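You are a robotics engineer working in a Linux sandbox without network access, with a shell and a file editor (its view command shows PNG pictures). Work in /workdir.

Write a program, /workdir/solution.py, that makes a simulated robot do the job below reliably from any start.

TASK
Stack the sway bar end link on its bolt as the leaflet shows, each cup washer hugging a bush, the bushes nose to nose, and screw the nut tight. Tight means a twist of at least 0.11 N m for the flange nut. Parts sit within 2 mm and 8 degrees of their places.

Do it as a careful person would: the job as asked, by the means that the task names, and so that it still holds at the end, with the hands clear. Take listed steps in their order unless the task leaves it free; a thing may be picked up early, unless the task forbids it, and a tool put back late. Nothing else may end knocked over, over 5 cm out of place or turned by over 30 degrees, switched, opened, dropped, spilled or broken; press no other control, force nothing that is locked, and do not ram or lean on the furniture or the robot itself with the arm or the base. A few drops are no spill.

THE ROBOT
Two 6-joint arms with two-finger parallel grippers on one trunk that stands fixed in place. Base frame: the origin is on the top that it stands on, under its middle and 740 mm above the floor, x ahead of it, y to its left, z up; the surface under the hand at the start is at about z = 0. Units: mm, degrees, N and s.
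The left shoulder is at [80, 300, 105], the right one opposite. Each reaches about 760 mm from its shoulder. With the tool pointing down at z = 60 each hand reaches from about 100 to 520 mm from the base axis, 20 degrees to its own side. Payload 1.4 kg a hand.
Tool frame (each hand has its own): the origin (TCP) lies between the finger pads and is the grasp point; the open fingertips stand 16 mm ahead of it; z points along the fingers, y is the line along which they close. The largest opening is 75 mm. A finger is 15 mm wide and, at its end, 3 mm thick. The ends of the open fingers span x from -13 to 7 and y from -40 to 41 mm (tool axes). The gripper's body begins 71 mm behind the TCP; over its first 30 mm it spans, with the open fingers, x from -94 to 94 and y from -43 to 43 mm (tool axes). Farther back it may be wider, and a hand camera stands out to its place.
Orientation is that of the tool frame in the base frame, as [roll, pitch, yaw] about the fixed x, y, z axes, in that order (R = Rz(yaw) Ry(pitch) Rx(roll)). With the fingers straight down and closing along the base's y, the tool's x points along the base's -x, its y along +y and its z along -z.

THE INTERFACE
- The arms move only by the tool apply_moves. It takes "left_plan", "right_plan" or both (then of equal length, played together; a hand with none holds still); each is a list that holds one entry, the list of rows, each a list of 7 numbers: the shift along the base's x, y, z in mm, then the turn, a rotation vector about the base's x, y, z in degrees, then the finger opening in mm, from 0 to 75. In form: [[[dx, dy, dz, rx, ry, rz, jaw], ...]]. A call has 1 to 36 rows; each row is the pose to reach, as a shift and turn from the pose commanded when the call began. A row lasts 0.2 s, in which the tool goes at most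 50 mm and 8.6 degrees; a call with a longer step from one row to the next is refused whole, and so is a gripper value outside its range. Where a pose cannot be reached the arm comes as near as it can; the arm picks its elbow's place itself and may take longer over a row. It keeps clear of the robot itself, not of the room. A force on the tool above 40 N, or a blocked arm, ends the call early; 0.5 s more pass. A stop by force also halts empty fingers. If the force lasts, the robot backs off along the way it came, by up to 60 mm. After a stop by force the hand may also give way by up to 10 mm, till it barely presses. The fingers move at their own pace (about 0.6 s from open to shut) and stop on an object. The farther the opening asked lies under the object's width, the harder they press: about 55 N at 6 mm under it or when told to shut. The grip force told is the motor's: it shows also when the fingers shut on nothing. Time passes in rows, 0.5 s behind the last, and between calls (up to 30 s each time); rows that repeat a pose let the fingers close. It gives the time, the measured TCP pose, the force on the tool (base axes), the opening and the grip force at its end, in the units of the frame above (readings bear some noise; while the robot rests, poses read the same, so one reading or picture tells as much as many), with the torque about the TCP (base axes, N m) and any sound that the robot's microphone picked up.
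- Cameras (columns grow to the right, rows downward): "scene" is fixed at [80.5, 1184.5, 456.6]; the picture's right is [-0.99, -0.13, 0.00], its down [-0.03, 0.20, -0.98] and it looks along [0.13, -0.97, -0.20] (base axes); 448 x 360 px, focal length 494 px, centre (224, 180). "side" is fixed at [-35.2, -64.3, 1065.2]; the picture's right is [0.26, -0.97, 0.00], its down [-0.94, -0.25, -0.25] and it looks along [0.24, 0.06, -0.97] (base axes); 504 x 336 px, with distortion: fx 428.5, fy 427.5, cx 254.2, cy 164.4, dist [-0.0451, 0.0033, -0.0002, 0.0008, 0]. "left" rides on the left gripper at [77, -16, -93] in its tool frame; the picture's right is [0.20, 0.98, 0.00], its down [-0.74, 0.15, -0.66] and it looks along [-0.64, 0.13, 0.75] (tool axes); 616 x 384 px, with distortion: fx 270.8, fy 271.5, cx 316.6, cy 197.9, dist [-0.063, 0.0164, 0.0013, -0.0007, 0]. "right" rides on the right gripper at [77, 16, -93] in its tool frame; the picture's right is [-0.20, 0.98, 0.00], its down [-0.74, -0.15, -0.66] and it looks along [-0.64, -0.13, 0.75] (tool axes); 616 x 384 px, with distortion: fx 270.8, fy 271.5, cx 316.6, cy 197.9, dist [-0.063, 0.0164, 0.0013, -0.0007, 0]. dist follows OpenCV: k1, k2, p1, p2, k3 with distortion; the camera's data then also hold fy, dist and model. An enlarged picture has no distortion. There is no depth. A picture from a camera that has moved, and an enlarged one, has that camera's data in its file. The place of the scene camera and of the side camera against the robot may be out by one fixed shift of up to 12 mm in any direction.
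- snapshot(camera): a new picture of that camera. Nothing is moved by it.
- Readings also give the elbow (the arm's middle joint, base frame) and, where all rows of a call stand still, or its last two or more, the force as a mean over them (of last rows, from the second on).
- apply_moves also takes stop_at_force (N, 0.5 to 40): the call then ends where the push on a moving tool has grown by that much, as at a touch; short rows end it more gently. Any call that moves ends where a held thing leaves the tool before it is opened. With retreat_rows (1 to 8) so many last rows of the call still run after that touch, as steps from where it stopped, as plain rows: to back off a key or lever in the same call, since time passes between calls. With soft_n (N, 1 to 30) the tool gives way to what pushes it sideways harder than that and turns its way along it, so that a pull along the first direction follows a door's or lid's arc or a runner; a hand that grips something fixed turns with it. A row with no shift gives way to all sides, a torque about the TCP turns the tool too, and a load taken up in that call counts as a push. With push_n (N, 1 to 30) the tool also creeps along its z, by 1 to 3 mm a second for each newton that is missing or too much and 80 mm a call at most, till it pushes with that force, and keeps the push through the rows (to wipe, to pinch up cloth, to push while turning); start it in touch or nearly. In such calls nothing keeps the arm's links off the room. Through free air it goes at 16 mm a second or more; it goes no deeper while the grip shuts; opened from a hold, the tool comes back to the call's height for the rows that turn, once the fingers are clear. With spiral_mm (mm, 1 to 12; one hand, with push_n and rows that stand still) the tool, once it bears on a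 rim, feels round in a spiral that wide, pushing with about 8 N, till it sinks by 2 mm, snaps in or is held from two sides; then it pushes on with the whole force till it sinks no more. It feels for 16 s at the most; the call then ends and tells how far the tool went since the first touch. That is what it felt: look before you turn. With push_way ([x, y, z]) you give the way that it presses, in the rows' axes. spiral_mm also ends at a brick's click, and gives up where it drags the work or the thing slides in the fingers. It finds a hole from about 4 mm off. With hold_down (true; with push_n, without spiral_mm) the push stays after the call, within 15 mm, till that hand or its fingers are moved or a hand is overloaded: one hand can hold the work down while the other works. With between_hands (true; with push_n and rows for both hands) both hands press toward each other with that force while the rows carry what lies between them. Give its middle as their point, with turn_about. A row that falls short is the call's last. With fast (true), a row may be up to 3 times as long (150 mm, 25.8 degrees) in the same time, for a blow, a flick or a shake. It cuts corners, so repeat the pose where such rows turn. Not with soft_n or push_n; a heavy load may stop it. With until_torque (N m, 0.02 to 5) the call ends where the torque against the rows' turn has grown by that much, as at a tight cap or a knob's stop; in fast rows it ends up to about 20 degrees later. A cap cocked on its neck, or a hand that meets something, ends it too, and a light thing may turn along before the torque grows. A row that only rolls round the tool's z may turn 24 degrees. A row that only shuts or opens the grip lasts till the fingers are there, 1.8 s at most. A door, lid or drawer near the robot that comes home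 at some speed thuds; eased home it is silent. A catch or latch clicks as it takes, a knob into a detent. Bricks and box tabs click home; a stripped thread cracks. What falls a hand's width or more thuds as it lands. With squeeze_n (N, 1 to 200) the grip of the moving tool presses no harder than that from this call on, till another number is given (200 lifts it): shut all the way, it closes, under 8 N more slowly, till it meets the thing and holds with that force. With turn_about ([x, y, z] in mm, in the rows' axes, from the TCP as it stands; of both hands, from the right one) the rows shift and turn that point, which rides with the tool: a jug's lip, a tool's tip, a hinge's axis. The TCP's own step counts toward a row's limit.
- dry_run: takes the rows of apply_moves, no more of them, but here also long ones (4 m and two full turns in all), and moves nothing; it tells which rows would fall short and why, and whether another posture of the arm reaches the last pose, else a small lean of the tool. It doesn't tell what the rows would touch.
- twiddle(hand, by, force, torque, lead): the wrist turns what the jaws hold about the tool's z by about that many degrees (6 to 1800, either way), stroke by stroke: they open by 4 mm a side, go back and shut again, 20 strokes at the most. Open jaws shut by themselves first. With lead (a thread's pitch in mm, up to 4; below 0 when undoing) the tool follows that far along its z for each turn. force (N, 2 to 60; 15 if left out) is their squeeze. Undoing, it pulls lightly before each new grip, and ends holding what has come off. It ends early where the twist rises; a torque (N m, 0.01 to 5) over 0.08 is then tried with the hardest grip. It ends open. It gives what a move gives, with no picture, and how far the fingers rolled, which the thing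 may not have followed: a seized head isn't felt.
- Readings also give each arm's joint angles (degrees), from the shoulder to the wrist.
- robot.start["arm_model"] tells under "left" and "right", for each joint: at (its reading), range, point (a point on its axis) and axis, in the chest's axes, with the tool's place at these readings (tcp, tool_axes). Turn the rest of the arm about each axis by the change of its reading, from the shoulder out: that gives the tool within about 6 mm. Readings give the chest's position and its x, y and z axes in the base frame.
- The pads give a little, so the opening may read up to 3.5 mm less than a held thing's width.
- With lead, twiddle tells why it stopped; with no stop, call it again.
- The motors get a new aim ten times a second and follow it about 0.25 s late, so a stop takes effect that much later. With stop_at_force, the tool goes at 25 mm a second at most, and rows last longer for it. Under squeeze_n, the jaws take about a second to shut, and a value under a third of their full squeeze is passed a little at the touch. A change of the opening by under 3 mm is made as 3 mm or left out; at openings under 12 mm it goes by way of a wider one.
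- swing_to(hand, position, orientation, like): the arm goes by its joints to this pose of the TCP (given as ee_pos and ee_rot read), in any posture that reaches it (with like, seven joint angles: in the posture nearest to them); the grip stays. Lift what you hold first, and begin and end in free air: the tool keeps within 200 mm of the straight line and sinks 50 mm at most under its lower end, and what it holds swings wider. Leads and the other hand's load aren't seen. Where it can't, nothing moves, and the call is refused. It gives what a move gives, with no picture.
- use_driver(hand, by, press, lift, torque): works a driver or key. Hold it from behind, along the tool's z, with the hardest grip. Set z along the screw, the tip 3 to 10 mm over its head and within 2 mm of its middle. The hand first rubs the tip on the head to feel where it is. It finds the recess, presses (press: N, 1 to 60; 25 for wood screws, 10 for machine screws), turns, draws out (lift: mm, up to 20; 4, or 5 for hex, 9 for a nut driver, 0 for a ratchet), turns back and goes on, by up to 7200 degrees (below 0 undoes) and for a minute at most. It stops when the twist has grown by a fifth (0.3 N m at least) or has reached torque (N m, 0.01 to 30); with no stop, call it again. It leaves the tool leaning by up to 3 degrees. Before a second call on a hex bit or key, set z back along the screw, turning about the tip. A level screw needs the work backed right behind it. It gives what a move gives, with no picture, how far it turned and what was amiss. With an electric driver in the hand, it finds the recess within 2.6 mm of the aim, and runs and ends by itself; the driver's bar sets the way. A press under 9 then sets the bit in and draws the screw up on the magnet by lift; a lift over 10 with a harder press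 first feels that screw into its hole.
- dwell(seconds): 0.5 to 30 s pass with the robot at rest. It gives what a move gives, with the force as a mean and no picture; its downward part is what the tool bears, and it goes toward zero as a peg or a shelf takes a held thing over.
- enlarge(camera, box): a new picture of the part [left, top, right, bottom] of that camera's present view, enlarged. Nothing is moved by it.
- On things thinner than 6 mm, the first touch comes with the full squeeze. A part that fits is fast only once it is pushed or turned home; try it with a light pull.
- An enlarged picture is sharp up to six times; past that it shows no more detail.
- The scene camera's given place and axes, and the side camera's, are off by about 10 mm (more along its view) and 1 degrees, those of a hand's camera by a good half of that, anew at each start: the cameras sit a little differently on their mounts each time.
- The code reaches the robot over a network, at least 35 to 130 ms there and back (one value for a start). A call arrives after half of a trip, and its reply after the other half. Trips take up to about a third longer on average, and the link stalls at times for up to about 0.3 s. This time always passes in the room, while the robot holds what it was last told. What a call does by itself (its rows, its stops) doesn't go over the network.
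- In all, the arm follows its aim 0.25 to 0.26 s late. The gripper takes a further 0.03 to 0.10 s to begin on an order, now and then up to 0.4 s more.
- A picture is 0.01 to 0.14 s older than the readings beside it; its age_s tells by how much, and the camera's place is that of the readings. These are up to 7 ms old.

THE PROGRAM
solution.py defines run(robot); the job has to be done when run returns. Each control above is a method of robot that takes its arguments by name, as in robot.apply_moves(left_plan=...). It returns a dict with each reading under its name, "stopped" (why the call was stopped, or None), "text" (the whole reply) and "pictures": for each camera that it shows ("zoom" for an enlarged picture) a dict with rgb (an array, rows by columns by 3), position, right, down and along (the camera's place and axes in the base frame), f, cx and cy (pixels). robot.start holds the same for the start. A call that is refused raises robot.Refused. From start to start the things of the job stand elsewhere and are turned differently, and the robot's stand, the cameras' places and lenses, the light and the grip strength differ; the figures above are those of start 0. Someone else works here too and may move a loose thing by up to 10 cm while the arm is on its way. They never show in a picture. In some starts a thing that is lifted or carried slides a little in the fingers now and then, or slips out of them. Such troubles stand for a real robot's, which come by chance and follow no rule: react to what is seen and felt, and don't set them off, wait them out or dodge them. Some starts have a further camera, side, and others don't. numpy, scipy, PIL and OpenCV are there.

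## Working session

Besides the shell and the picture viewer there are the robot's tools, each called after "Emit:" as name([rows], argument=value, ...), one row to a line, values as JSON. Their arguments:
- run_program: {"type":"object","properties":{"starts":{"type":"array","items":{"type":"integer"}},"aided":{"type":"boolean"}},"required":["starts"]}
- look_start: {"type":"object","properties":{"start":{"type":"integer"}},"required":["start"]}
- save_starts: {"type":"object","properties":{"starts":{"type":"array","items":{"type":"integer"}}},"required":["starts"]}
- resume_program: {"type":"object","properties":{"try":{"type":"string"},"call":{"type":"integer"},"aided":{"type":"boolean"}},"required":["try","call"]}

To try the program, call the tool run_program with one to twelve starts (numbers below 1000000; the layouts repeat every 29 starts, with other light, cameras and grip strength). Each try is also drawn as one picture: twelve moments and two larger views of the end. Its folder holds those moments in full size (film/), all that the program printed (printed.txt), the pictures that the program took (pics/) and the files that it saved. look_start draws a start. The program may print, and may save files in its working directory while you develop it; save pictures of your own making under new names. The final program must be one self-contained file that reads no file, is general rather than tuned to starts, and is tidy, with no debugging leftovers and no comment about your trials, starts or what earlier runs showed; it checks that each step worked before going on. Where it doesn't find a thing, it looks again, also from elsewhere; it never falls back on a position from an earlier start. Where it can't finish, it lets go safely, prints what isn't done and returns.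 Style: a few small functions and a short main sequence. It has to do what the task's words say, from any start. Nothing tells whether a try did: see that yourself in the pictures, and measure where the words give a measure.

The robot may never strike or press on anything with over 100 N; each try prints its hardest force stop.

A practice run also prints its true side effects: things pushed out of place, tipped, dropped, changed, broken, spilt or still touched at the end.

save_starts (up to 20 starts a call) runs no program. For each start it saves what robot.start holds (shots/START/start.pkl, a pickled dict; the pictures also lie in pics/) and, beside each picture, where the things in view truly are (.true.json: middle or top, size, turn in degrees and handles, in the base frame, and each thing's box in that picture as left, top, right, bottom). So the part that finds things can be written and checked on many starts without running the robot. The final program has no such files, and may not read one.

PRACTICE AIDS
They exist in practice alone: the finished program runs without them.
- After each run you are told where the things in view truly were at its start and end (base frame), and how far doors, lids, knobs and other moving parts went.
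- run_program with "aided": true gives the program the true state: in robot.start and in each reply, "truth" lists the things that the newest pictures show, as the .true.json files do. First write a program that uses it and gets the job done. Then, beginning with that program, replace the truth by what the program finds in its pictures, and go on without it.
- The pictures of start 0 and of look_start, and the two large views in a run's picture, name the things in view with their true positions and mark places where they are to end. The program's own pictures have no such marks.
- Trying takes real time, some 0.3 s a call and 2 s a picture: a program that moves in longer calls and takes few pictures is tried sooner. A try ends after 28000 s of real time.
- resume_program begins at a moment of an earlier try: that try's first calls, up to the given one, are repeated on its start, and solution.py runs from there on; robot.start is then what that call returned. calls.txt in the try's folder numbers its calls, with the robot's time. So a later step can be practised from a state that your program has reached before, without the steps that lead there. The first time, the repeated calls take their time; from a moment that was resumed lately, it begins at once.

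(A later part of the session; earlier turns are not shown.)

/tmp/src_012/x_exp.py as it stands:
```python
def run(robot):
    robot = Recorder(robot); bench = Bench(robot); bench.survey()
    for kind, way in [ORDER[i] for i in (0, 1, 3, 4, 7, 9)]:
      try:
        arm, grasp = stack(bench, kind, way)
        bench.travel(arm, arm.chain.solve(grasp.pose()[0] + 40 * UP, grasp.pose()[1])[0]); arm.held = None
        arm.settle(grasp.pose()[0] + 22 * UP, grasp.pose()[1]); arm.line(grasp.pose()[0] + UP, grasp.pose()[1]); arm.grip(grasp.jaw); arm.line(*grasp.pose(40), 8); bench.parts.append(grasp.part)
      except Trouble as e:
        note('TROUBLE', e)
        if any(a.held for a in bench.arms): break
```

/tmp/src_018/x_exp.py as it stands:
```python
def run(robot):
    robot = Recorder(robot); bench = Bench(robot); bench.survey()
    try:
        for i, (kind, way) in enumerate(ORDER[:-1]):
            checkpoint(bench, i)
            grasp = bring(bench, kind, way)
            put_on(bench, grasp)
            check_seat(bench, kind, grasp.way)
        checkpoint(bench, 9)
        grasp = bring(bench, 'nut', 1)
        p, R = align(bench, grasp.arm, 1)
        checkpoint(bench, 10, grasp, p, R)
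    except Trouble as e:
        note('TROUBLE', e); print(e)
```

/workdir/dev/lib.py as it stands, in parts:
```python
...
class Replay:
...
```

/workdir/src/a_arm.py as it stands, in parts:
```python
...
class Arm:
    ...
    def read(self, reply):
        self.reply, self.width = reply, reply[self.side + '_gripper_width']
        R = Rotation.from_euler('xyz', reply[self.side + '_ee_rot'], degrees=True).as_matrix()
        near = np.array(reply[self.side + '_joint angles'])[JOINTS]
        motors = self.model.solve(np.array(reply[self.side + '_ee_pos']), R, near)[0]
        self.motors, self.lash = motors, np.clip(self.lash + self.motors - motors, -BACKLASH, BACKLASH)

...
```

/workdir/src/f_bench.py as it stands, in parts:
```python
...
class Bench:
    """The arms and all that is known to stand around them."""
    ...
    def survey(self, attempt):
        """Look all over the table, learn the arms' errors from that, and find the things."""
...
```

```bash
cd /workdir; cat src/f_bench.py src/g_grasp.py
```

```text
# ---------------------------------------------------------------- moving among the things, and finding them

SURVEY = np.array([
    [30, -15, 85, 75, 80, 90], [20, -20, 100, 70, 75, 110], [15, 0, 90, 65, 45, 110], [-15, -25, 100, 82, 75, 110],
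    [50, -20, 90, 70, 115, 35], [40, -15, 110, 25, 135, -50], [5, -25, 100, 80, 120, -65], [10, -30, 105, 80, 135, -100],
    [20, -10, 95, 70, 135, -110], [60, -20, 95, 80, 115, -110], [10, 25, 35, 65, 50, -110], [0, -20, 110, 30, 40, -90],
    [-15, -25, 105, 60, 65, -25], [25, -25, 90, 80, 70, -25]], float)
ELSEWHERE = np.array([3, -2, 0, -1, 0, 0])
ROAMING = np.array([[-60, -40, 15, -40, 30, -110], [100, 60, 130, 84, 150, 110]], float)
BOLT_HEIGHT, HEAD_HEIGHT = 188., 44.
TABLE = Block([0, 0, -500], np.eye(3), [2000, 2000, 500])


class Bench:
    """The arms and all that is known to stand around them."""

    def __init__(self, robot):
        self.arms = left, right = [Arm(robot, side) for side in ('left', 'right')]
        left.other, right.other = right, left
        self.random = np.random.default_rng(0)
        self.fixed = [TABLE, post([0, 0], 35, 1000)] + [post(arm.chain.points[0], 45, 70) for arm in self.arms]
        self.slabs, self.pegs, self.walls, self.parts, self.stack, self.sightings = [], [], [], [], [], []
        self.leaflet = self.plate = self.bolt = self.tip = self.top = None

    def blocks(self):
        return self.fixed + self.slabs + self.pegs + self.walls + self.parts + self.stack + [self.bolt]

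    def gap(self, arm, q, jaw=None, skip=(), others=()):
        """How far the arm keeps from everything in each posture; others are postures of the other arm."""
        balls, radii = arm.balls(q, jaw)
        if arm.held:
            (p, R), shape = arm.chain.pose(q), arm.held.shape
            balls = np.concatenate([(p + R @ arm.held.centre)[..., None, :], balls], -2)
            radii = np.r_[np.hypot(shape.radius, shape.half), radii]
        gaps = np.min([block.gap(balls) for block in self.blocks() if block not in skip], 0)
        for other in others:
            centres, sizes = arm.other.balls(other)
            gaps = np.minimum(gaps, (distance.cdist(balls.reshape(-1, 3), centres) - sizes - 30).min(1).reshape(gaps.shape))
        return (gaps - radii).min(-1)

    def route(self, arm, goal):
        """Postures that lead to the goal by free straight ways, found by growing a tree from either end."""
        def headroom(q):
            p = arm.chain.pose(q)[0]
            return p, np.minimum(self.gap(arm, q, others=[arm.other.q]), p[..., 2] - 65)

        def clear(a, b):
            p, gaps = headroom(np.linspace(a, b, int(np.abs(b - a).max() / 3) + 2))
            wanted = np.min([gap + .2 * norm(p - place, axis=1) for place, gap in ends], 0)
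            return (gaps > np.minimum(wanted, 22) - 3).all()

        def nearest(tree, q):
            return min(tree, key=lambda branch: norm(branch[-1] - q))

        ends, trees = [headroom(arm.goal), headroom(goal)], ([[arm.goal]], [[goal]])
        if clear(arm.goal, goal):
            return [arm.goal, goal]
        for n in range(1500):
            tree, other = trees[n % 2], trees[1 - n % 2]
            aim = np.clip(self.random.normal((arm.goal + goal + HOME) / 3, 10 + n / 20), *arm.chain.limits)
            branch = nearest(tree, aim)
            q = branch[-1] + (aim - branch[-1]) * min(1, self.random.uniform(5, 40) / norm(aim - branch[-1]))
            if clear(branch[-1], q):
                tree.append(branch + [q])
                if clear(q, nearest(other, q)[-1]):
                    path = (tree[-1] + nearest(other, q)[::-1])[::-1 if n % 2 else 1]
                    short = [0]
                    while short[-1] < len(path) - 1:
                        i = short[-1]
                        short.append(next((j for j in range(len(path) - 1, i + 1, -1) if clear(path[i], path[j])), i + 1))
                    return [path[i] for i in short]
        raise Trouble(f'no free way for the {arm.side} arm')

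    def travel(self, arm, goal):
        if np.abs(goal - arm.goal).max() < .01:
            return
        for _ in range(4):
            path = self.route(arm, goal)
            rows = 36 // (len(path) - 1)
            if arm.reaches(np.vstack([np.linspace(a, b, min(rows, 12) + 1)[1:] for a, b in zip(path, path[1:])])):
                note('travel', arm.side, goal, len(path) - 2)  # D
                if all(arm.glide(q) for q in path[1:]):
                    return
            note('out of reach', path)  # D
        raise Trouble(f'the {arm.side} arm could not get where it was to go')

    def choose(self, arm, cost, others=()):
        """A free posture of low cost, and that cost. The present one is preferred."""
        q = np.vstack([self.random.uniform(*ROAMING, (6000, 6)), self.random.normal(arm.goal, 15, (500, 6))])
        for spread in (10, 4, 0):
            q = np.vstack([arm.goal, np.clip(q, *ROAMING)])
            away = np.abs(q - arm.goal).max(1)
            costs = cost(q, False) + away / 100 + .5 * (away > 0)
            best = np.argsort(costs)[:250]
            q = q[best]
            gaps = self.gap(arm, q, others=[arm.other.q, *others])
            costs = cost(q, True) + away[best] / 100 + .5 * (away[best] > 0) + np.maximum(0, 35 - gaps) / 3
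            q = q[np.argsort(costs)[:15]]
            if spread:
                q = np.vstack([q, self.random.normal(np.repeat(q, 80, 0), spread)])
        return q[0], costs.min()

    def sight(self, arm, q, point, slopes, thorough, others=()):
        """How badly the camera would show the point, which is best seen downward within these slopes."""
        eye, R = arm.eye(q)
        ray = point - eye
        x, far = apply(inverse(R), ray), norm(ray, axis=1)
        slope = np.degrees(np.arcsin(-ray[:, 2] / far))
        pixels = x[:, :2] / np.maximum(x[:, 2:], 1) * arm.lens['f'] + [arm.lens['cx'], arm.lens['cy']]
        cost = np.maximum(0, np.abs(slope - np.mean(slopes)) - np.ptp(slopes) / 2) / 6 + np.abs(far - 220) / 130
        cost += np.maximum(0, np.abs(pixels - np.array(arm.mask.shape[::-1]) / 2) - [220, 135]).sum(1) / 25
        cost += 4 * sample(cv2.dilate(arm.mask, np.ones((41, 41))), pixels) + 4 * (far < 160)
        if thorough:
            line = point - unit(ray)[:, None] * np.linspace(28, far, 30).T[..., None]
            gaps = np.min([block.gap(line) for block in self.blocks() if block is not TABLE], (0, 2))
            cost += np.maximum(0, 12 - gaps) / 4
            for other in others:
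                cost += np.maximum(0, 12 - sight_gap(eye, point, *arm.other.balls(other))) / 4
        return cost

    def look(self, point, slopes, span=130):
        """An enlarged picture of the point, by the empty hand that can best show it."""
        choices = [(arm, *self.choose(arm, lambda q, thorough: self.sight(arm, q, point, slopes, thorough, [arm.other.q])))
                   for arm in self.arms if not arm.held]
        arm, q, cost = min(choices, key=lambda choice: choice[2])
        note('look', point, arm.side, cost)  # D
        self.travel(arm, q)
        return arm.picture(point, span)

    def floor(self, point):
        return max([slab.half[2] for slab in self.slabs if slab.gap(point * [1, 1, 0]) < 0], default=0)

    def support(self, centre, shape):
        """The lowest and the highest level on which a part may rest there."""
        gaps = [(slab.gap(centre * [1, 1, 0]), slab.half[2]) for slab in self.slabs]
        top = max([height for gap, height in gaps if gap < 15], default=0)
        if top and shape is WASHER:
            return 0, top + 14
        return self.floor(centre) - 3, top + 3

    def survey(self, attempt):
        """Look all over the table, learn the arms' errors from that, and find the things."""
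        for arm in self.arms:
            arm.glide(np.r_[arm.goal[0], -15, 90, 82, arm.goal[4:]], OPEN)
            arm.glide(HOME)
        views = []
        for arm in self.arms:
            views += [arm.picture() for q in SURVEY + attempt * ELSEWHERE if arm.glide(q)]
            arm.glide(HOME)
        self.leaflet = find_leaflet(calibrate(self.arms, views))
        for arm in self.arms:
            arm.goal = arm.chain.solve(*arm.chain.pose(arm.goal), arm.goal)[0]
            balance(arm, [view for view in views if view.arm is arm])
        self.map_out(views, attempt)

    def search(self, attempt):
        """Look all over the table again, from somewhat elsewhere each time, for the parts that are still needed."""
        views, postures = [], SURVEY + attempt * ELSEWHERE
        for arm in self.arms:
            self.travel(arm.other, HOME)
            for q in postures[self.gap(arm, postures) > 20]:
                with contextlib.suppress(Trouble):
                    self.travel(arm, q)
                    views.append(arm.picture())
        self.map_out(views, attempt)

    def map_out(self, views, attempt):
        """Find the boards, the bolt's plate and, looking closer at each likely spot, the parts."""
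        maps = {height: table_map(views, height) for height in (10, 23, 45, 55)}
        aside = (GRID - self.leaflet.centre) @ self.leaflet.R
        free = ((aside[..., 2] > 28) | (np.abs(aside[..., 0]) > 230)) & (GRID[..., 0] > 104)
        for arm in self.arms:
            free &= norm((GRID - arm.chain.points[0])[..., :2], axis=2) > 85
        if not self.slabs:
            self.plate = find_slab(np.clip(-maps[10][..., 0] / .6, 0, 1) * free, (112, 70), 8)
            if not self.plate:
                raise Trouble("the bolt's plate was not found")
            self.tip, self.top = self.plate.centre + BOLT_HEIGHT * UP, HEAD_HEIGHT
            self.bolt = post(self.tip, 6, BOLT_HEIGHT)
            self.fixed += [self.leaflet, Block(self.plate.centre, self.plate.R, [23, 23, 46])]
        free &= (np.abs(GRID[..., 1] - self.tip[1]) < 560) & (norm(GRID - self.plate.centre, axis=2) > 24)
        wood = np.clip(maps[10][..., 2] / .25, 0, 1) * free
        self.slabs = [slab for slab in (self.plate, find_slab(wood, (180, 116), 12), find_slab(wood, (180, 116), 12)) if slab]
        self.pegs = [post(board.centre + board.R @ peg, 4, 21) for board in self.slabs[1:]
                     for peg in ([0, 28, 0], [0, -28, 0], [60, 0, 0], [-60, 0, 0])]
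        colour = cv2.GaussianBlur(np.clip(np.maximum(*tints(maps[23])) * 10, 0, 1), (0, 0), 4.5) * free
        coloured = [GRID[at] + 20 * UP for at in peaks(colour, .15)]
        metal = np.array([maps[10][..., 3], maps[23][..., 3], maps[45][..., 4], maps[55][..., 4]])
        screws = np.array([[44, 23, 0], [44, -23, 0], [-44, 23, 0], [-44, -23, 0]]) @ self.plate.R.T + self.plate.centre
        for spot, radius in [(spot, 22) for spot in coloured] + [(screw, 12) for screw in screws]:
            free &= norm((GRID - spot)[..., :2], axis=2) > radius
        metal = [GRID[at] + [8, 18, 23, 35][metal[:, at[0], at[1]].argmax()] * UP for at in peaks(metal.max(0) * free, .3)]
        ys = [spot[1] for spot in coloured + metal[:2]]
        self.walls = [Block([0, side * (1000 + max(450, max(side * y for y in ys) + 170)), 0], np.eye(3), [2000, 1000, 2000])
                      for side in (-1, 1)]
        note('map', self.tip, [b.centre for b in self.slabs], len(coloured), len(metal))  # D
        self.parts = []
        for spots, kinds in ((coloured[:12], ('washer', 'blue bush', 'yellow bush')), (metal[:20], METAL)):
            for spot in spots:
                wanted = [kind for kind in kinds if self.lacks(kind)]
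                if wanted and all(part.gap(spot) > 3 for part in self.parts):
                    with contextlib.suppress(Trouble):
                        self.identify(spot, wanted, [(42, 62), (42, 62), (58, 75), (32, 45), (42, 62)][attempt])

    def identify(self, spot, kinds, slopes):
        """Look closely at a spot and list the part that lies there, if any."""
        view = self.look(spot, slopes)
        part = recognise(view, spot, kinds, 26 if kinds[0] in METAL else 14, self.support)
        keep('find', view, part, spot=spot)  # D
        if part and all(other.gap(part.centre) > 5 for other in self.parts + self.stack + [self.leaflet]):
            self.parts.append(part)

    def lacks(self, kind):
        known = [part for part in self.parts + self.stack if part.kind == kind and part.share > .6]
        return len(known) < sum(kind == wanted for wanted, _ in ORDER)


# ---------------------------------------------------------------- choosing a grasp

# The leaflet's order from the bolt's head up: each part's kind, and whether its cup or nose points up (1) or down (-1).
ORDER = [('washer', 1), ('blue bush', 1), ('blue bush', -1), ('washer', -1), ('tube', 1),
         ('washer', 1), ('yellow bush', 1), ('yellow bush', -1), ('washer', -1), ('nut', 1)]
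# Where each shape may be held: its width there, the height on it, how far along the tool's z it lies, and a cost.
HOLDS = {WASHER: [(33.3, 2.7, 8, 0), (33.3, 2.7, 10.5, .2), (33.3, 2.7, 12.5, .6)],
         BUSH: [(28, 1, 9, 0), (28, 1, 12, .3)],
         TUBE: [(16, 10, 7, 0), (16, 10, 12.5, .3)],
         NUT: [(17, 4.4, 12, 0), (17, 4.4, 13.5, .3), (22.2, -5, 12, 3)]}
LEANS = np.arange(0, 121, 5.)
DOWN = np.diag([-1., 1, -1])
HOVER, CARRY = 8., 62.


def leaning(yaw, lean):
    """The tool's turns for fingers that point down but for a lean toward the yaw."""
    yaw, lean = np.broadcast_arrays(yaw, lean)
    return turn(yaw[..., None] * UP) @ turn(lean[..., None] * [0, -1, 0]) @ DOWN


def holding(point, R, depth):
    """The place of a tool that has the point between its pads, so far along its z."""
    return point + R[..., 0] / 2 - R[..., 2] * np.asarray(depth)[..., None]


def ease(arm, q, reached):
    """A cost for postures, which grows near the joints' stops, at long reach and with a folded elbow."""
    cost = np.maximum(0, 12 - arm.chain.slack(q)) / 12 + np.maximum(0, q[..., 1] - 15) / 25
    return np.where(reached, cost + np.maximum(0, q[..., 2] - 130) / 10, np.inf)


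def at_bolt(bench, arm, shape):
    """For each lean of the hand on an upright part: a cost, and the best yaw to bring it down the bolt with."""
    toward = bench.tip - arm.chain.points[0]
    aside = np.arange(-75, 76, 15.)[:, None] if shape is not NUT else np.array([[30.]])
    yaws = np.degrees(np.arctan2(toward[1], toward[0])) + aside
    R = leaning(yaws, LEANS)
    cost = np.abs(aside) / 60 + np.abs(LEANS - 30) / 20
    rise = shape.half + HOLDS[shape][0][1]
    for height in (rise + 30, rise, rise - (CARRY if shape is not NUT else 13)):
        q, reached = arm.chain.solve(holding(bench.tip + height * UP, R, 10), R)
        gaps = bench.gap(arm, q, 45, skip=[bench.bolt] + bench.stack)
        cost = cost + ease(arm, q, reached & (gaps > 8)) / 3
    return cost.min(0), yaws[cost.argmin(0), 0]


def holds(shape, way, lean_costs):
    """All holds on a part whose axis, times way, is to point up: cost, lean, width and the pose in the part's axes."""
    spins = np.arange(0, 360, 60. if shape is NUT else 10) + 30
    k, spin, i = [grid.ravel() for grid in np.meshgrid(np.arange(len(LEANS)), spins, np.arange(len(HOLDS[shape])))]
    width, height, depth, cost = np.array(HOLDS[shape])[i].T
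    R = np.diag([1, way, way]) @ leaning(spin, LEANS[k])
    return cost + lean_costs[k], k, width, holding(height[:, None] * UP * (way if shape is TUBE else 1), R, depth), R


class Grasp:
    """A way to hold a part whose axis, times way, is to point up; p and R are the tool's pose in the part's axes."""

    def __init__(self, arm, part, way, p, R, jaw, yaw):
        self.arm, self.part, self.way, self.p, self.R, self.jaw, self.yaw = arm, part, way, p, R, jaw, yaw

    def pose(self, back=0):
        R = self.part.R @ self.R
        return self.part.centre + self.part.R @ self.p - back * R[:, 2], R

    def over(self, point):
        """The posture that holds the part upright with its lower end at the point."""
        R = np.diag([1, self.way, self.way])
        y = R @ self.R[:, 1]
        R = turn((self.yaw + 90 - np.degrees(np.arctan2(y[1], y[0]))) * UP) @ R
        return self.arm.chain.solve(point + self.part.shape.half * UP + R @ self.p, R @ self.R)[0]


def grasps(bench, arm, part, way, lean_costs, yaws):
    """The ways in which the arm can pick the part up, with their costs. Only upright fingers may bear on the floor."""
    cost, k, width, p, R = holds(part.shape, way, lean_costs)
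    usable = np.isfinite(cost) & ((part.R @ R)[:, 2, 2] < -.5)
    if not usable.any():
        return
    cost, k, width, p, R = [values[usable] for values in (cost, k, width, p, R)]
    at, turned = part.centre + p @ part.R.T, part.R @ R
    qs, reached = arm.chain.solve(np.array([at, at - 15 * turned[..., 2], at - 40 * turned[..., 2], at + 40 * UP]), turned)
    cost = cost + ease(arm, qs, reached).mean(0) - part.share
    floors = [TABLE] + bench.slabs
    sunk = min(0, part.centre[2] - part.shape.depth(part.R) - bench.floor(part.centre))
    for size in set(width[np.isfinite(cost)]):
        good = np.flatnonzero(np.isfinite(cost) & (width == size))
        for jaw, tight in ((size + 14, 0), (size + 7, .7)):
            gaps = bench.gap(arm, qs[:, good], jaw, skip=[part] + floors).min(0)
            balls, radii = arm.balls(qs[0, good], jaw)
            lows = np.min([floor.gap(balls - sunk * UP) - radii for floor in floors], (0, 2))
            for i, gap, low in zip(good, gaps, lows):
                if gap > -2 and low > (-1 if LEANS[k[i]] else -4):
                    yield (cost[i] + tight + max(0, 10 - gap) ** 2 / 40 + max(0, 3 - low) / 3,
                           Grasp(arm, part, way, p[i], R[i], jaw, yaws[k[i]]))


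def choose_grasp(bench, kind, ways, for_bolt):
    """The best grasp on a part of this kind, or None; for_bolt, it must also let the hand bring it down the bolt."""
    found, refused = [], []
    for arm in bench.arms:
        costs, yaws = at_bolt(bench, arm, KINDS[kind])
        found += [choice for part in bench.parts if part.kind == kind for way in ways
                  for choice in grasps(bench, arm, part, way, costs if for_bolt else np.abs(LEANS - 25) / 20, yaws)]
    for cost, grasp in sorted(found, key=first):
        arm = grasp.arm
        q = arm.chain.solve(*grasp.pose())[0]
        if len(refused) < 12 and all(np.abs(q - bad).max() > 8 for bad in refused):
            before = arm.chain.solve(*grasp.pose(40), q)[0]
            stand_by(bench, arm, np.linspace(q, grasp.over(bench.tip) if for_bolt else HOME, 4).tolist() + [before])
            if arm.reaches(np.vstack([np.linspace(arm.goal, HOME, 8), np.linspace(HOME, before, 12), [q]])):
                note('plan', kind, grasp.way, for_bolt, arm.side, cost, grasp.part.centre, q, grasp.jaw, grasp.yaw, angle(-grasp.R[:, 2] * grasp.way, UP), -grasp.p @ grasp.R)  # D
                return grasp
            refused.append(q)


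def stand_by(bench, arm, postures, working=None):
    """Bring the other arm out of the way of these postures; from there it is to see the work from the side."""
    helper = arm.other
    along = unit((bench.tip - (arm.chain.points[0] if working is None else arm.eye(working)[0]))[:2])

    def cost(q, thorough):
        across = np.abs(unit((bench.tip - helper.eye(q)[0])[:, :2]) @ along)
        cost = bench.sight(helper, q, bench.tip, (5, 20), thorough) + 6 * np.maximum(0, across - .4)
        return cost / 5 if working is None else cost

    q, value = bench.choose(helper, cost, np.array(postures))
    note('stand by', q, value)  # D
    bench.travel(helper, q)
```

```bash
cd /workdir; cat src/h_fetch.py src/i_stack.py src/z_main.py src/dbg_head.py
```

```text
# ---------------------------------------------------------------- fetching a part

# How a part may have tipped between the pads, about the tool's axes.
TIPS = np.array([[0, 0, 0], [0, 7, 0], [0, -7, 0], [0, 14, 0], [0, -14, 0], [8, 0, 0], [-8, 0, 0]])


def hidden_by(*arms):
    """Close-set balls that fill the arms' fingers."""
    z = np.arange(14.5, -40, -2.5)
    radius, low, high = [np.interp(-z, [-14.5, -6, 4, 15, 29, 48], values) for values in (
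        (1.5, 2.7, 4, 5.5, 7, 11), (-4, -10, -18, -28, -43, -86), (4.5, 3.5, 2, 1, -1, -5))]
    balls = [arm.pose[0] + np.c_[x, side * (arm.width / 2 + radius), z] @ arm.pose[1].T
             for arm in arms for x in np.linspace(low, high, 6) for side in (-1, 1)]
    return np.vstack(balls), np.tile(radius + 1.2, len(balls))


def spot(view, part, span, hidden=None, stiff=(0, .03)):
    """The part as the view shows it, up to span from where it was expected."""
    _, centre, R = slide(view, part.shape, part.centre, part.R, span)
    score, share, centre, R = refine(view, part.shape, centre, R, stiff=stiff, hidden=hidden)
    return Part(part.kind, centre, R, score, share)


def grip_part(bench, grasp):
    """Look at the part from close by and grip it."""
    arm, part = grasp.arm, grasp.part
    arm.grip(grasp.jaw)
    bench.travel(arm, arm.chain.solve(*grasp.pose(40))[0])
    view = arm.picture(part.centre, 110)
    seen = spot(view, part, 10, hidden_by(*bench.arms))
    keep('before', view, seen, was=part.centre)  # D
    if seen.share < .42 or angle(seen.R[:, 2], part.R[:, 2]) > 20:
        raise Trouble(f'the {part.kind} is not where it was')
    part.centre, part.R = seen.centre, seen.R if part.shape is NUT else swing(part.R[:, 2], seen.R[:, 2]) @ part.R
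    arm.settle(*grasp.pose(22))
    arm.line(*grasp.pose())
    arm.make_up()
    note('made up', arm.pose[0] - grasp.pose()[0], arm.reply[arm.side + '_ft_force'])  # D
    arm.grip(0)
    note('gripped', arm.width, arm.reply[arm.side + '_grasp_force'], arm.pose[0] - grasp.pose()[0], arm.reply[arm.side + '_ft_force'])  # D
    if not HOLDS[part.shape][0][0] - 5 < arm.width < 2 * part.shape.radius + 1.5:
        arm.let_go(grasp.jaw)
        raise Trouble(f'the fingers did not get hold of the {part.kind}')
    p, R = arm.pose
    arm.held = Part(part.kind, (part.centre - p) @ R * [1, 0, 1], R.T @ part.R)


def pick(bench, grasp):
    grip_part(bench, grasp)
    bench.parts.remove(grasp.part)
    if grasp.part.shape is WASHER and grasp.part.centre[2] > 19:
        bench.fixed.append(post(grasp.part.centre, 8, 30))
    p, R = grasp.pose()
    grasp.arm.line(p + 40 * UP, R, 8)


def in_hand(arm, views):
    """See how the fingers hold the part; the first view is the hand's own. Returns the part as each view shows it."""
    (p, R), held, hidden = arm.pose, arm.held, hidden_by(arm)
    for span, tips in ((6, TIPS), (14, 2.5 * TIPS)):
        fits = [spot(views[0], Part(held.kind, p + R @ held.centre, R @ tip @ held.R), span, hidden) for tip in turn(tips)]
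        fits = [[part] + [spot(view, part, 5, hidden, (20, 20)) for view in views[1:]] for part in fits]
        parts = max(fits, key=lambda fit: sum(max(part.score, -20) for part in fit))
        for tag, view, part in zip(('held', 'beside'), views, parts): keep(tag, view, part, tool=arm.pose, width=arm.width)  # D
        if parts[0].share > .46:
            arm.held = Part(held.kind, (parts[0].centre - p) @ R, R.T @ parts[0].R)
            return parts
    raise Trouble(f'the {held.kind} does not sit well in the fingers')


def hand_over(bench, grasp):
    """Pass the held part to the other hand, which takes it from its other end. Returns that grasp."""
    giver, taker, way = grasp.arm, grasp.arm.other, -grasp.way
    part, = in_hand(giver, [giver.picture(giver.held_at)])
    lean_costs, yaws = at_bolt(bench, taker, part.shape)
    cost, k, width, p, R = holds(part.shape, way, lean_costs)
    at, turned = giver.held.centre + p @ giver.held.R.T, giver.held.R @ R
    giving, taking = hand_balls(giver.width + 4), hand_balls(2 * part.shape.radius + 12)
    gaps = [(distance.cdist(a + taking[:, :3] @ T.T, giving[:, :3]) - taking[:, 3:] - giving[:, 3]).min() for a, T in zip(at, turned)]
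    i = np.argmin(cost + np.maximum(0, 8 - np.array(gaps)))
    note('hand over', cost[i], gaps[i], LEANS[k[i]], at[i], turned[i])  # D

    def meeting(q, thorough):
        place, T = giver.chain.pose(q)
        qs, reached = taker.chain.solve(np.array([place + T @ (at[i] - back * turned[i][:, 2]) for back in (0, 40)]), T @ turned[i])
        cost = ease(taker, qs, reached).sum(0) + ease(giver, q, True) + ease(giver, *giver.chain.solve(place - 60 * T[..., 2], T, q))
        cost = np.minimum(cost, 30) + norm(place - [280, 0, 300], axis=1) / 100
        return cost + np.maximum(0, 35 - bench.gap(taker, qs).min(0)) / 3 if thorough else cost

    bench.travel(taker, HOME)
    q, cost = bench.choose(giver, meeting)
    note('meeting', q, cost)  # D
    if gaps[i] < 1 or cost > 15:
        raise Trouble(f'no way to pass the {part.kind} from hand to hand')
    bench.travel(giver, q)
    place, T = giver.pose
    part.centre, part.R = place + T @ giver.held.centre, T @ giver.held.R
    grasp = Grasp(taker, part, way, p[i], R[i], width[i] + 14, yaws[k[i]])
    grip_part(bench, grasp)
    giver.let_go(giver.width + 12)
    bench.travel(giver, HOME)
    return grasp


def fetch(bench, kind, way):
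    """Take a part of this kind and hold it above the bolt, the other hand looking on. Returns the grasp."""
    ways = (1, -1) if kind == 'tube' else (way,)
    direct = choose_grasp(bench, kind, ways, True)
    grasp = direct or choose_grasp(bench, kind, (1, -1), False)
    if not grasp:
        raise Trouble(f'no {kind} lies where a hand can take it')
    pick(bench, grasp)
    if not direct:
        grasp = hand_over(bench, grasp)
        if grasp.way not in ways:
            grasp = hand_over(bench, grasp)
    over = grasp.over(bench.tip + 28 * UP)
    bench.travel(grasp.arm, over)
    stand_by(bench, grasp.arm, [over, grasp.over(bench.tip - min(CARRY, bench.tip[2] - bench.top) * UP)], grasp.over(bench.tip))
    return grasp


def put_down(bench, arm):
    """Lay what the fingers hold on a free part of the table."""
    places = GRID[::5, ::5].reshape(-1, 3)
    toward = (places - arm.chain.points[0])[:, :2]
    room = np.min([block.gap(places + 5 * UP) for block in bench.blocks() if block is not TABLE], 0)
    cost = np.abs(norm(toward, axis=1) - 300) / 2 + norm(places - arm.pose[0], axis=1) / 10 - np.minimum(room, 110)
    i = np.argsort(cost)[:300]
    R = leaning(np.degrees(np.arctan2(toward[i, 1], toward[i, 0])), 20)
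    qs, reached = arm.chain.solve(places[i] + np.array([20, 75])[:, None, None] * UP, R)
    best = np.argmin(cost[i] + 50 * ease(arm, qs, reached & (bench.gap(arm, qs, OPEN, [TABLE]) > 15)).sum(0))
    note('put down', places[i[best]], room[i[best]])  # D
    stand_by(bench, arm, np.linspace(qs[0, best], arm.goal, 4))
    bench.travel(arm, qs[1, best])
    arm.line(places[i[best]] + 18 * UP, R[best], 4, stop_at_force=8)
    arm.held = None
    arm.grip(arm.width + 7)
    arm.let_go(OPEN)


# ---------------------------------------------------------------- stacking

def uprighted(arm, part, way, shift):
    """The tool's pose that turns the held part upright about its lower end, and shifts it."""
    (p, R), tilt = arm.pose, swing(part.R[:, 2] * way, UP)
    return part.end(way) + shift + tilt @ (p - part.end(way)), tilt @ R


def align(bench, arm, way):
    """Hold the part upright just over the bolt, as both cameras see it. Returns the tool's pose there."""
    part, = in_hand(arm, [arm.picture(arm.held_at)])
    p, R = uprighted(arm, part, way, bench.tip + HOVER * UP - part.end(way))
    arm.line(p, R, 6)
    for _ in range(5):
        arm.settle(p, R)
        middle, span = bench.tip + (part.shape.half - 5) * UP, 100 + 1.8 * part.shape.half
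        views = [camera.picture(middle, span) for camera in (arm, arm.other)]
        part, beside = in_hand(arm, views)
        aside, across = map(np.array, zip(*[bolt_aside(view, bench.tip, bench.tip[2] - bench.top) for view in views]))
        off = np.linalg.solve(across[:, :2], aside + ((bench.tip - [part.end(way), beside.end(way)]) * across).sum(1))
        bench.sightings.append(bench.tip[:2] + np.linalg.solve(across[:, :2], aside))
        bench.tip[:2] = np.median(bench.sightings, 0)
        height = views[0].passing(part.end(way), bench.tip - np.r_[off, 0])[2] - bench.tip[2]
        note('align', off, angle(part.R[:, 2] * way, UP), aside, bench.tip, part.end(way) - bench.tip, height, arm.pose[0] - p)  # D
        p, R = uprighted(arm, part, way, np.r_[off, HOVER - height])
        if norm(off) < 3 and angle(part.R[:, 2] * way, UP) < 2:
            for _ in range(5):
                if norm((arm.pose[0] - p)[:2]) > 1:
                    arm.settle(p, R)
            note('aligned', arm.pose[0] - p)  # D
            return p, R
    raise Trouble(f'the {part.kind} could not be lined up with the bolt')


def press_on(arm, p, R, short):
    """Down to p. While the part bears on the bolt's end, more than short above it, circle so that it slips on."""
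    arm.line(p, R, 1.5)
    note('entered', arm.pose[0] - p, arm.reply[arm.side + '_ft_force'])  # D
    share, middle = np.linspace(0, 1, 33)[1:], p
    circles = turn(1080 * share[:, None] * UP)[..., 0] * np.minimum(1, 2 * np.sin(np.pi * share))[:, None]
    for radius in (2.5, 3.5, 4.5):
        lag = arm.pose[0] - p
        if lag[2] > short and norm(lag[:2]) < 6:
            middle = middle - lag * [1, 1, 0]
            arm.follow(middle + radius * circles, [R] * len(share))
            note('wiggled', radius, arm.pose[0] - p, arm.reply[arm.side + '_ft_force'])  # D


def entered(bench, arm, way, p):
    """Whether the tool has got down to p with the part still upright in it."""
    (at, R), held = arm.pose, arm.held
    if at[2] > p[2] + 5 or norm((at - p)[:2]) > 3.5:
        return False
    view = arm.picture(arm.held_at)
    part = spot(view, Part(held.kind, arm.held_at, R @ held.R), 6, hidden_by(arm))
    keep('on', view, part); note('on', view.passing(part.end(way), bench.tip) - bench.tip, angle(part.R[:, 2] * way, UP))  # D
    return part.share > .35 and angle(part.R[:, 2] * way, UP) < 7 and view.passing(part.end(way), bench.tip)[2] < bench.tip[2] - 3


def put_on(bench, arm, way):
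    """Bring the held part down the bolt, let go and draw back."""
    for _ in range(3):
        p, R = align(bench, arm, way)
        low = p - (HOVER + 10) * UP
        press_on(arm, low, R, 3.5)
        if entered(bench, arm, way, low):
            try:
                arm.line(p - (HOVER + min(CARRY, bench.tip[2] - bench.top - 5)) * UP, R, 3)
                note('carried', arm.pose[0] - arm.chain.pose(arm.goal)[0], arm.reply[arm.side + '_ft_force'], arm.reply[arm.side + '_torque'])  # D
            finally:
                arm.let_go(max(arm.width + 16, 45))
            return
        arm.line(p, R)
    raise Trouble(f'the {arm.held.kind} did not go onto the bolt')


def count_in(bench, kind, way):
    """If such a part is seen lying on top of the stack, it is counted in and the answer is True."""
    low, high = np.sort(KINDS[kind].seats * way)
    part = Part(kind, np.r_[bench.tip[:2], bench.top - low], np.diag([1., way, way]))
    for slopes in ((15, 35), (2, 12), (38, 45)):
        view = bench.look(part.centre, slopes, 110)
        seen = spot(view, part, 5, stiff=(5, .1))
        keep('seat', view, seen)  # D
        note('seat', view.passing(seen.centre, part.centre) - part.centre, coloured_as(view, kind, seen.body()))  # D
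        if (seen.share > (.47 if kind == 'tube' else .38) and coloured_as(view, kind, seen.body()) > .65 and angle(seen.R[:, 2], way * UP) < 8
                and abs(view.passing(seen.centre, part.centre)[2] - part.centre[2]) < 5):
            bench.stack.append(part)
            bench.top = part.centre[2] + high
            return True
    return False


def stack(bench, kind, way):
    grasp = fetch(bench, kind, way)
    put_on(bench, grasp.arm, grasp.way)
    if not count_in(bench, kind, way):
        raise Trouble(f'the {kind} is not seen on the stack')


# ---------------------------------------------------------------- the nut

PITCH, STROKE, TWIST = 1.5, 60., .25


def see_nut(bench, arm, gap):
    """The nut's gap over the top washer, going by a guess, and the level of its middle; None if it is not seen."""
    washer = bench.stack[-1]
    centre = washer.centre + (WASHER.half + gap + NUT.half) * UP
    view, hidden = arm.picture(centre - 5 * UP), hidden_by(arm)
    nut = max((spot(view, Part('nut', centre, turn(spin * UP)), 5, hidden, (5, .1)) for spin in (0, 20, 40)),
              key=lambda nut: nut.share)
    washer = spot(view, washer, 5, (np.vstack([hidden[0], nut.centre - 3 * UP]), np.r_[hidden[1], 11]), (5, 5))
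    level, under = [view.passing(part.centre, bench.tip)[2] for part in (nut, washer)]
    keep('nut', view, nut); keep('under', view, washer); note('nut gap', level - under - 9, level)  # D
    if min(nut.share, washer.share) > .38 and angle(nut.R[:, 2], UP) < 12:
        return level - under - WASHER.half - NUT.half, level


def start_nut(bench):
    """Fetch the nut and set it on the thread's start. Returns the arm, which still grips it."""
    arm = fetch(bench, 'nut', 1).arm
    for _ in range(3):
        p, R = align(bench, arm, 1)
        press_on(arm, p - (HOVER + 8) * UP, R, 3.5)
        seen = see_nut(bench, arm, 9)
        if seen and seen[0] < 11:
            arm.held = None
            return arm
        arm.line(p, R)
    raise Trouble('the nut did not go onto the bolt')


def stroke(arm, axis, by, press=0):
    """Turn the gripped nut clockwise while going down by press. True if it has resisted with the twist.

    The axis is corrected by how far the bolt has pulled the hand aside.
    """
    (p, R), T = arm.chain.pose(arm.goal), turn(-by * UP)
    p = axis + T @ (p - axis) - press * UP
    if arm.line(p, T @ R, until_torque=TWIST) and by == STROKE:
        axis[:2] += .3 * np.linalg.solve((np.eye(3) - T)[:2, :2], (arm.pose[0] - p)[:2])
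    note('stroke', by, arm.pose[0] - p, axis, arm.reply[arm.side + '_ft_force'], arm.reply[arm.side + '_torque'], arm.width)  # D
    return 'torque' in (arm.reply['stopped'] or '')


def screw_down(bench, arm):
    """Turn the nut stroke by stroke until, in one grip, it twice resists the twist, and is seen to sit on the washer."""
    costs, yaws = at_bolt(bench, arm, NUT)
    R, axis, lag = leaning(yaws[costs.argmin()], LEANS[costs.argmin()]), bench.tip.copy(), np.zeros(3)
    gap, level, tight = 9, bench.tip[2] + 2, False
    try:
        stand_by(bench, arm, [arm.chain.solve(holding(axis, T @ R, 12), T @ R)[0] for T in turn([0 * UP, -STROKE * UP])])
        stroke(arm, axis, STROKE)
        for n in range(70):
            arm.grip(32)
            for look in (True, False) if n % 6 == 0 or tight else (False,):
                p = holding(np.r_[axis[:2], level + HOLDS[NUT][0][1]], R, 12)
                arm.line(p - lag, R)
                if look:
                    gap, level = see_nut(bench, arm, gap) or (gap, level)
            lag += .5 * (arm.pose[0] - p)
            if tight and gap < 1.5:
                return
            arm.grip(0)
            note('regrip', n, arm.width, arm.pose[0] - p, lag)  # D
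            if not 13 < arm.width < 24:
                raise Trouble('the fingers do not find the nut on the bolt')
            tight = stroke(arm, axis, STROKE, 1.5) and stroke(arm, axis, 25)
            gap, level = gap - PITCH * STROKE / 360, level - PITCH * STROKE / 360
        raise Trouble('the nut did not get tight')
    finally:
        arm.let_go(40)


# ---------------------------------------------------------------- the job

def clear_hands(bench):
    """Leave both hands open and empty."""
    for arm in bench.arms:
        on_bolt = bench.bolt.gap(arm.pose[0]) < 25
        if on_bolt and not arm.held and not 1.5 < arm.width < 7:
            arm.let_go(max(arm.width, 45))
        elif arm.jaw == 0 and arm.width > 1.5:
            arm.line(arm.pose[0] + 25 * on_bolt * UP, arm.pose[1])
            put_down(bench, arm)
        arm.grip(OPEN)


def fit(bench, kind, way, attempt):
    """Do one step of the leaflet. After a mishap, first look for the parts again."""
    if attempt:
        clear_hands(bench)
        bench.search(attempt)
        if kind != 'nut' and bench.lacks(kind) and count_in(bench, kind, way):
            return
    if kind == 'nut':
        screw_down(bench, start_nut(bench))
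    else:
        stack(bench, kind, way)


def persist(step, *arguments):
    """Try a step up to five times."""
    for attempt in range(5):
        try:
            return step(*arguments, attempt)
        except Trouble as trouble:
            print(f'Attempt {attempt + 1}: {trouble}.')
            note('TROUBLE', trouble)  # D
            if arguments: checkpoint(arguments[0], f'trouble{len(_CALLS)}')  # D
    raise Trouble('a step failed five times')


def run(robot):
    robot = Recorder(robot)  # D
    bench = Bench(robot)
    try:
        persist(bench.survey)
        for kind, way in ORDER:
            checkpoint(bench, len(bench.stack))  # D
            persist(fit, bench, kind, way)
        print('The end link is stacked and its nut is tight.')
    except Trouble:
        print('Not done. Still to fit:', ', '.join(kind for kind, _ in ORDER[len(bench.stack):]))
    if bench.bolt:
        with contextlib.suppress(Trouble):
            clear_hands(bench)
            for arm in bench.arms:
                bench.travel(arm, HOME)
import pickle as _pk, time as _tm
np.set_printoptions(precision=2, suppress=True, linewidth=220)
_OUT = [None]
_CALLS = []
def note(*a):
    if _OUT[0] is None: _OUT[0] = open('log.txt', 'w')
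    print(f'[{len(_CALLS)} {_tm.process_time():.0f}]', *[round(float(x), 2) if isinstance(x, (float, np.floating)) else x for x in a], file=_OUT[0], flush=True)
class Recorder:
    def __init__(s, robot):
        s.robot, s.start, s.Refused = robot, robot.start, robot.Refused
        _pk.dump(robot.start, open('start.pkl', 'wb')); s.f = open('calls.pkl', 'wb')
    def __getattr__(s, name):
        def call(**kw):
            r = getattr(s.robot, name)(**kw)
            slim = dict(r, pictures={k: {a: b for a, b in p.items() if a != 'rgb'} for k, p in r.get('pictures', {}).items()})
            _CALLS.append(name); _pk.dump((name, kw, slim), s.f); s.f.flush()
            return r
        return call


_KEPT = [None]
def keep(tag, view, part, **more):
    if _KEPT[0] is None: _KEPT[0] = open('kept.pkl', 'wb')
    if part is not None: note(tag, part.kind, part.centre, part.R[:, 2], part.share)
    elif tag != 'bolt': note(tag, None)
    _pk.dump(dict(more, tag=tag, call=len(_CALLS), side=view.arm.side, png=cv2.imencode('.png', view.rgb)[1], K=view.K, eye=view.eye, R=view.R, tint=view.arm.tint, part=part and (part.kind, part.centre, part.R, part.share)), _KEPT[0]); _KEPT[0].flush()


def checkpoint(bench, name, *more):
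    robots = [a.robot for a in bench.arms]
    for a in bench.arms: a.robot = None; a.reply = dict(a.reply, pictures={})
    _pk.dump(_freeze((bench, more)), open(f'state_{name}.pkl', 'wb')); note('checkpoint', name, len(_CALLS))
    for a, r in zip(bench.arms, robots): a.robot = r
def _named():
    return {k: v for k, v in globals().items() if isinstance(v, (type, Shape, Block)) and k[0] != '_'}
def _freeze(x):
    import io
    f = io.BytesIO(); p = _pk.Pickler(f); ids = {id(v): k for k, v in _named().items()}
    p.persistent_id = lambda o: ids.get(id(o)); p.dump(x); return f.getvalue()
def restore(robot, path):
    import io
    u = _pk.Unpickler(io.BytesIO(_pk.load(open(path, 'rb')))); u.persistent_load = _named().get
    bench, more = u.load()
    for a in bench.arms: a.robot = robot
    return (bench,) + more
```

```bash
cd /workdir; cat dev/lib.py dev/ed.py; cat src/x_exp.py; ls runs/025_start43 runs/025_start41 runs/025_start65; cat runs/025_start43/log.txt; cat runs/025_start43/printed.txt | tail -20; tail -5 runs/025_start43/calls.txt
```

```text
import glob,pickle,os,sys
os.environ['OMP_NUM_THREADS']='1'
def source(*names):
    return ''.join(open(f).read() for f in sorted(glob.glob('/workdir/src/[a-w]_*.py')))
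exec(compile(source(),'src','exec'))
cv2.setNumThreads(1)
np.set_printoptions(precision=2,suppress=True,linewidth=220)
def note(*a): print(*[round(float(x),2) if isinstance(x,(float,np.floating)) else x for x in a])
def sheet(ims,cols):
    ims=list(ims);h=max(i.shape[0] for i in ims);w=max(i.shape[1] for i in ims);ims=[np.pad(i,((0,h-i.shape[0]),(0,w-i.shape[1]),(0,0))) for i in ims]
    while len(ims)%cols: ims.append(ims[0]*0)
    cv2.imwrite('/workdir/dev/m.png',np.vstack([np.hstack(ims[i:i+cols]) for i in range(0,len(ims),cols)])[:,:,::-1])
def draw(v,items,k=1):
    im=cv2.resize(v.rgb,None,fx=k,fy=k,interpolation=cv2.INTER_CUBIC)
    for S,c,R in items:
        for u in S.outline(v,c,R)[1]: cv2.circle(im,tuple(np.round(((u+.5)*k-.5)*16).astype(int)),12,(255,0,0),-1,cv2.LINE_AA,4)
    return im
def crop(v,S,c,R,n=300,mm=55,text=''):
    k=n/mm/v.scale(c);u=(v.project(c)*k).astype(int);im=np.pad(draw(v,[(S,c,R)] if S else [],k),((n,n),(n,n),(0,0)));u=np.clip(u,0,v.size*k).astype(int)+n//2;im=im[u[1]:u[1]+n,u[0]:u[0]+n].copy()
    cv2.putText(im,text,(2,12),0,.45,(0,255,0));return im
def load_calls(d):
    out=[];f=open(d+'/calls.pkl','rb')
    try:
        while 1: out.append(pickle.load(f))
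    except EOFError: pass
    return out
def picture_of(d,i,calls):
    (k,p),=calls[i][2]['pictures'].items();f=glob.glob(f'{d}/pics/{i+2:03d}_{k}.png') or glob.glob(f'{d}/pics/{i+1:03d}_{k}.png')
    return dict(p,rgb=cv2.imread(f[0])[:,:,::-1].copy())
class Replay:
    class Refused(Exception): pass
    def __init__(s,d):
        s.d=d;s.start=pickle.load(open(d+'/start.pkl','rb'));s.calls=load_calls(d);s.i=0
        s.files=[f for f in sorted(glob.glob(d+'/pics/*.png'),key=lambda f:int(os.path.basename(f).split('_')[0])) if not os.path.basename(f).startswith('000')];s.k=0
    def __getattr__(s,name):
        def call(**kw):
            n,k,r=s.calls[s.i];s.i+=1
            if n!=name: raise StopIteration(f'replay {s.i}: {n} != {name}')
            if r['pictures']:
                r=dict(r,pictures={a:dict(p,rgb=cv2.imread(s.files[s.k])[:,:,::-1].copy()) for a,p in r['pictures'].items()});s.k+=1
            return r
        return call
def kept(run,*tags):
    out=[]
    for d in sorted(glob.glob(f'/workdir/runs/{run}')):
        if not os.path.exists(d+'/kept.pkl'): continue
        f=open(d+'/kept.pkl','rb')
        while 1:
            try: k=pickle.load(f)
            except EOFError: break
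            if tags and k['tag'] not in tags: continue
            k['run']=os.path.basename(d);k['s']=int(d.split('start')[1].split('_')[0]);out.append(k)
    return out
def view_of(k):
    K=k['K'];v=View(dict(f=K[0,0],fy=K[1,1],cx=K[0,2]+.5,cy=K[1,2]+.5,rgb=cv2.imdecode(k['png'],1),position=k['eye'],right=k['R'][:,0],down=k['R'][:,1],along=k['R'][:,2]));v.colours-=k['tint'];return v
def show(k,n=250,mm=70):
    v=view_of(k);p=k['part'];t=f"{k['s']}:{k['call']} {k['tag']}"
    return crop(v,KINDS[p[0]],p[1],p[2],n,mm,t+f' {p[0][:4]} {p[3]:.2f}') if p else crop(v,None,k.get('spot',k.get('tip')),0,n,mm,t)
def state(path):
    import io
    named={k:v for k,v in globals().items() if isinstance(v,(type,Shape,Block)) and k[0]!='_'}
    u=pickle.Unpickler(io.BytesIO(pickle.load(open(path,'rb'))));u.persistent_load=named.get
    b,more=u.load();return (b,)+more
def keep(*a,**k): pass
def sub(f,a,b):
    f='/workdir/src/'+f;s=open(f).read();assert s.count(a)==1,(f,s.count(a),a);open(f,'w').write(s.replace(a,b))
def between(f,a,b,new):
    f='/workdir/src/'+f;s=open(f).read();i=s.index(a);j=s.index(b,i) if b else len(s);open(f,'w').write(s[:i]+new+s[j:])
def run(robot):
    robot = Recorder(robot)
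    bench, = restore(robot, '/workdir/runs/020_start37/state_trouble492.pkl')
    at = np.array([198., -24, 4])
    bench.parts = [part for part in bench.parts if part.kind != 'washer'] + [recognise(bench.look(at), at, ['washer'], 30, bench.support)]
    stack(bench, 'washer', -1)
    screw_down(bench, start_nut(bench))
runs/025_start41:
calls.pkl
calls.txt
film
film.png
kept.pkl
log.txt
pics
printed.txt
solution.py
start.pkl
state_0.pkl
state_1.pkl
state_2.pkl
state_3.pkl
state_4.pkl
state_trouble1096.pkl
state_trouble1252.pkl
state_trouble183.pkl
state_trouble396.pkl
state_trouble609.pkl
state_trouble769.pkl
state_trouble932.pkl

runs/025_start43:
calls.pkl
calls.txt
film
film.png
log.txt
pics
printed.txt
solution.py
start.pkl

runs/025_start65:
calls.pkl
calls.txt
film
film.png
kept.pkl
log.txt
pics
printed.txt
solution.py
start.pkl
state_0.pkl
state_1.pkl
state_2.pkl
state_3.pkl
state_4.pkl
state_5.pkl
state_6.pkl
state_7.pkl
state_8.pkl
state_9.pkl
state_trouble1082.pkl
state_trouble279.pkl
state_trouble517.pkl
state_trouble634.pkl
state_trouble805.pkl
state_trouble919.pkl
[62 8] calibrated 3936 0.18 [ 0.18 -0.01  0.11 -0.13  0.05 -0.1   0.07 -0.02  0.04 -0.18  0.01 -0.13] 
 [[-0.23  1.05 -0.91  1.96 -1.41 -1.05  0.   -0.37 -0.08 -0.35 -1.07 -0.14 -2.23 -1.6  -4.82  0.11  0.12 -0.42  2.3   2.72 -2.34  0.1  -0.27  0.01]
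 [-0.16  1.01  0.92 -0.95 -0.9  -1.71  0.   -0.22  0.05 -0.42 -1.05 -0.06  5.12 -1.3  -3.49  0.2  -0.03  0.43 -2.28 -2.72  2.34 -0.01 -0.94 -0.  ]]
58 102.3 s apply_moves
59 102.5 s snapshot
60 105.3 s apply_moves
61 105.3 s snapshot
62 108.5 s apply_moves
```

```bash
cd /workdir; free -m; nproc
```

```text
               total        used        free      shared  buff/cache   available
Mem:            3984         291        3769          13          96        3693
Swap:              0           0           0
2
```

```bash
cd /workdir; cat > dev/t_mem.py <<'E'
exec(open('/workdir/dev/lib.py').read())
import resource,time
def rss(t): print(t, resource.getrusage(resource.RUSAGE_SELF).ru_maxrss//1024,'MB', round(time.process_time(),1))
rss('import')
b=Bench(Replay(sys.argv[1]))
for n in ('calibrate','find_leaflet','balance','table_map','find_slab'):
    def wrap(n=n,f=globals()[n]):
        def g(*a):
            r=f(*a); rss(n); return r
        return g
    globals()[n]=wrap()
try: b.survey(0)
except (IndexError,StopIteration) as e: print('end',repr(e))
rss('end')
E
python dev/t_mem.py runs/025_start43 2>&1 | tail -30; dmesg 2>/dev/null | tail -5; cat /sys/fs/cgroup/memory.events 2>/dev/null; cat /sys/fs/cgroup/memory.max /sys/fs/cgroup/memory.peak 2>/dev/null
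```

```text
import 93 MB 0.3
calibrated 3936 0.18 [ 0.18 -0.01  0.11 -0.13  0.05 -0.1   0.07 -0.02  0.04 -0.18  0.01 -0.13] 
 [[-0.23  1.05 -0.91  1.96 -1.41 -1.05  0.   -0.37 -0.08 -0.35 -1.07 -0.14 -2.23 -1.6  -4.82  0.11  0.12 -0.42  2.3   2.72 -2.34  0.1  -0.27  0.01]
 [-0.16  1.01  0.92 -0.95 -0.9  -1.71  0.   -0.22  0.05 -0.42 -1.05 -0.06  5.12 -1.3  -3.49  0.2  -0.03  0.43 -2.28 -2.72  2.34 -0.01 -0.94 -0.  ]]
calibrate 453 MB 7.2
find_leaflet 453 MB 7.2
table_map 453 MB 7.6
balance 453 MB 7.7
table_map 453 MB 8.1
balance 453 MB 8.1
table_map 524 MB 8.9
table_map 525 MB 9.7
table_map 527 MB 10.5
table_map 529 MB 11.2
find_slab 529 MB 11.9
find_slab 529 MB 12.7
find_slab 529 MB 13.4
map [302. 164. 188.] [array([302., 164.,   0.]), array([190., -56.,   0.]), array([222., 434.,   0.])] 6 41
look [248. -88.  20.] right 0.72
end IndexError('list index out of range')
end 529 MB 13.6
```

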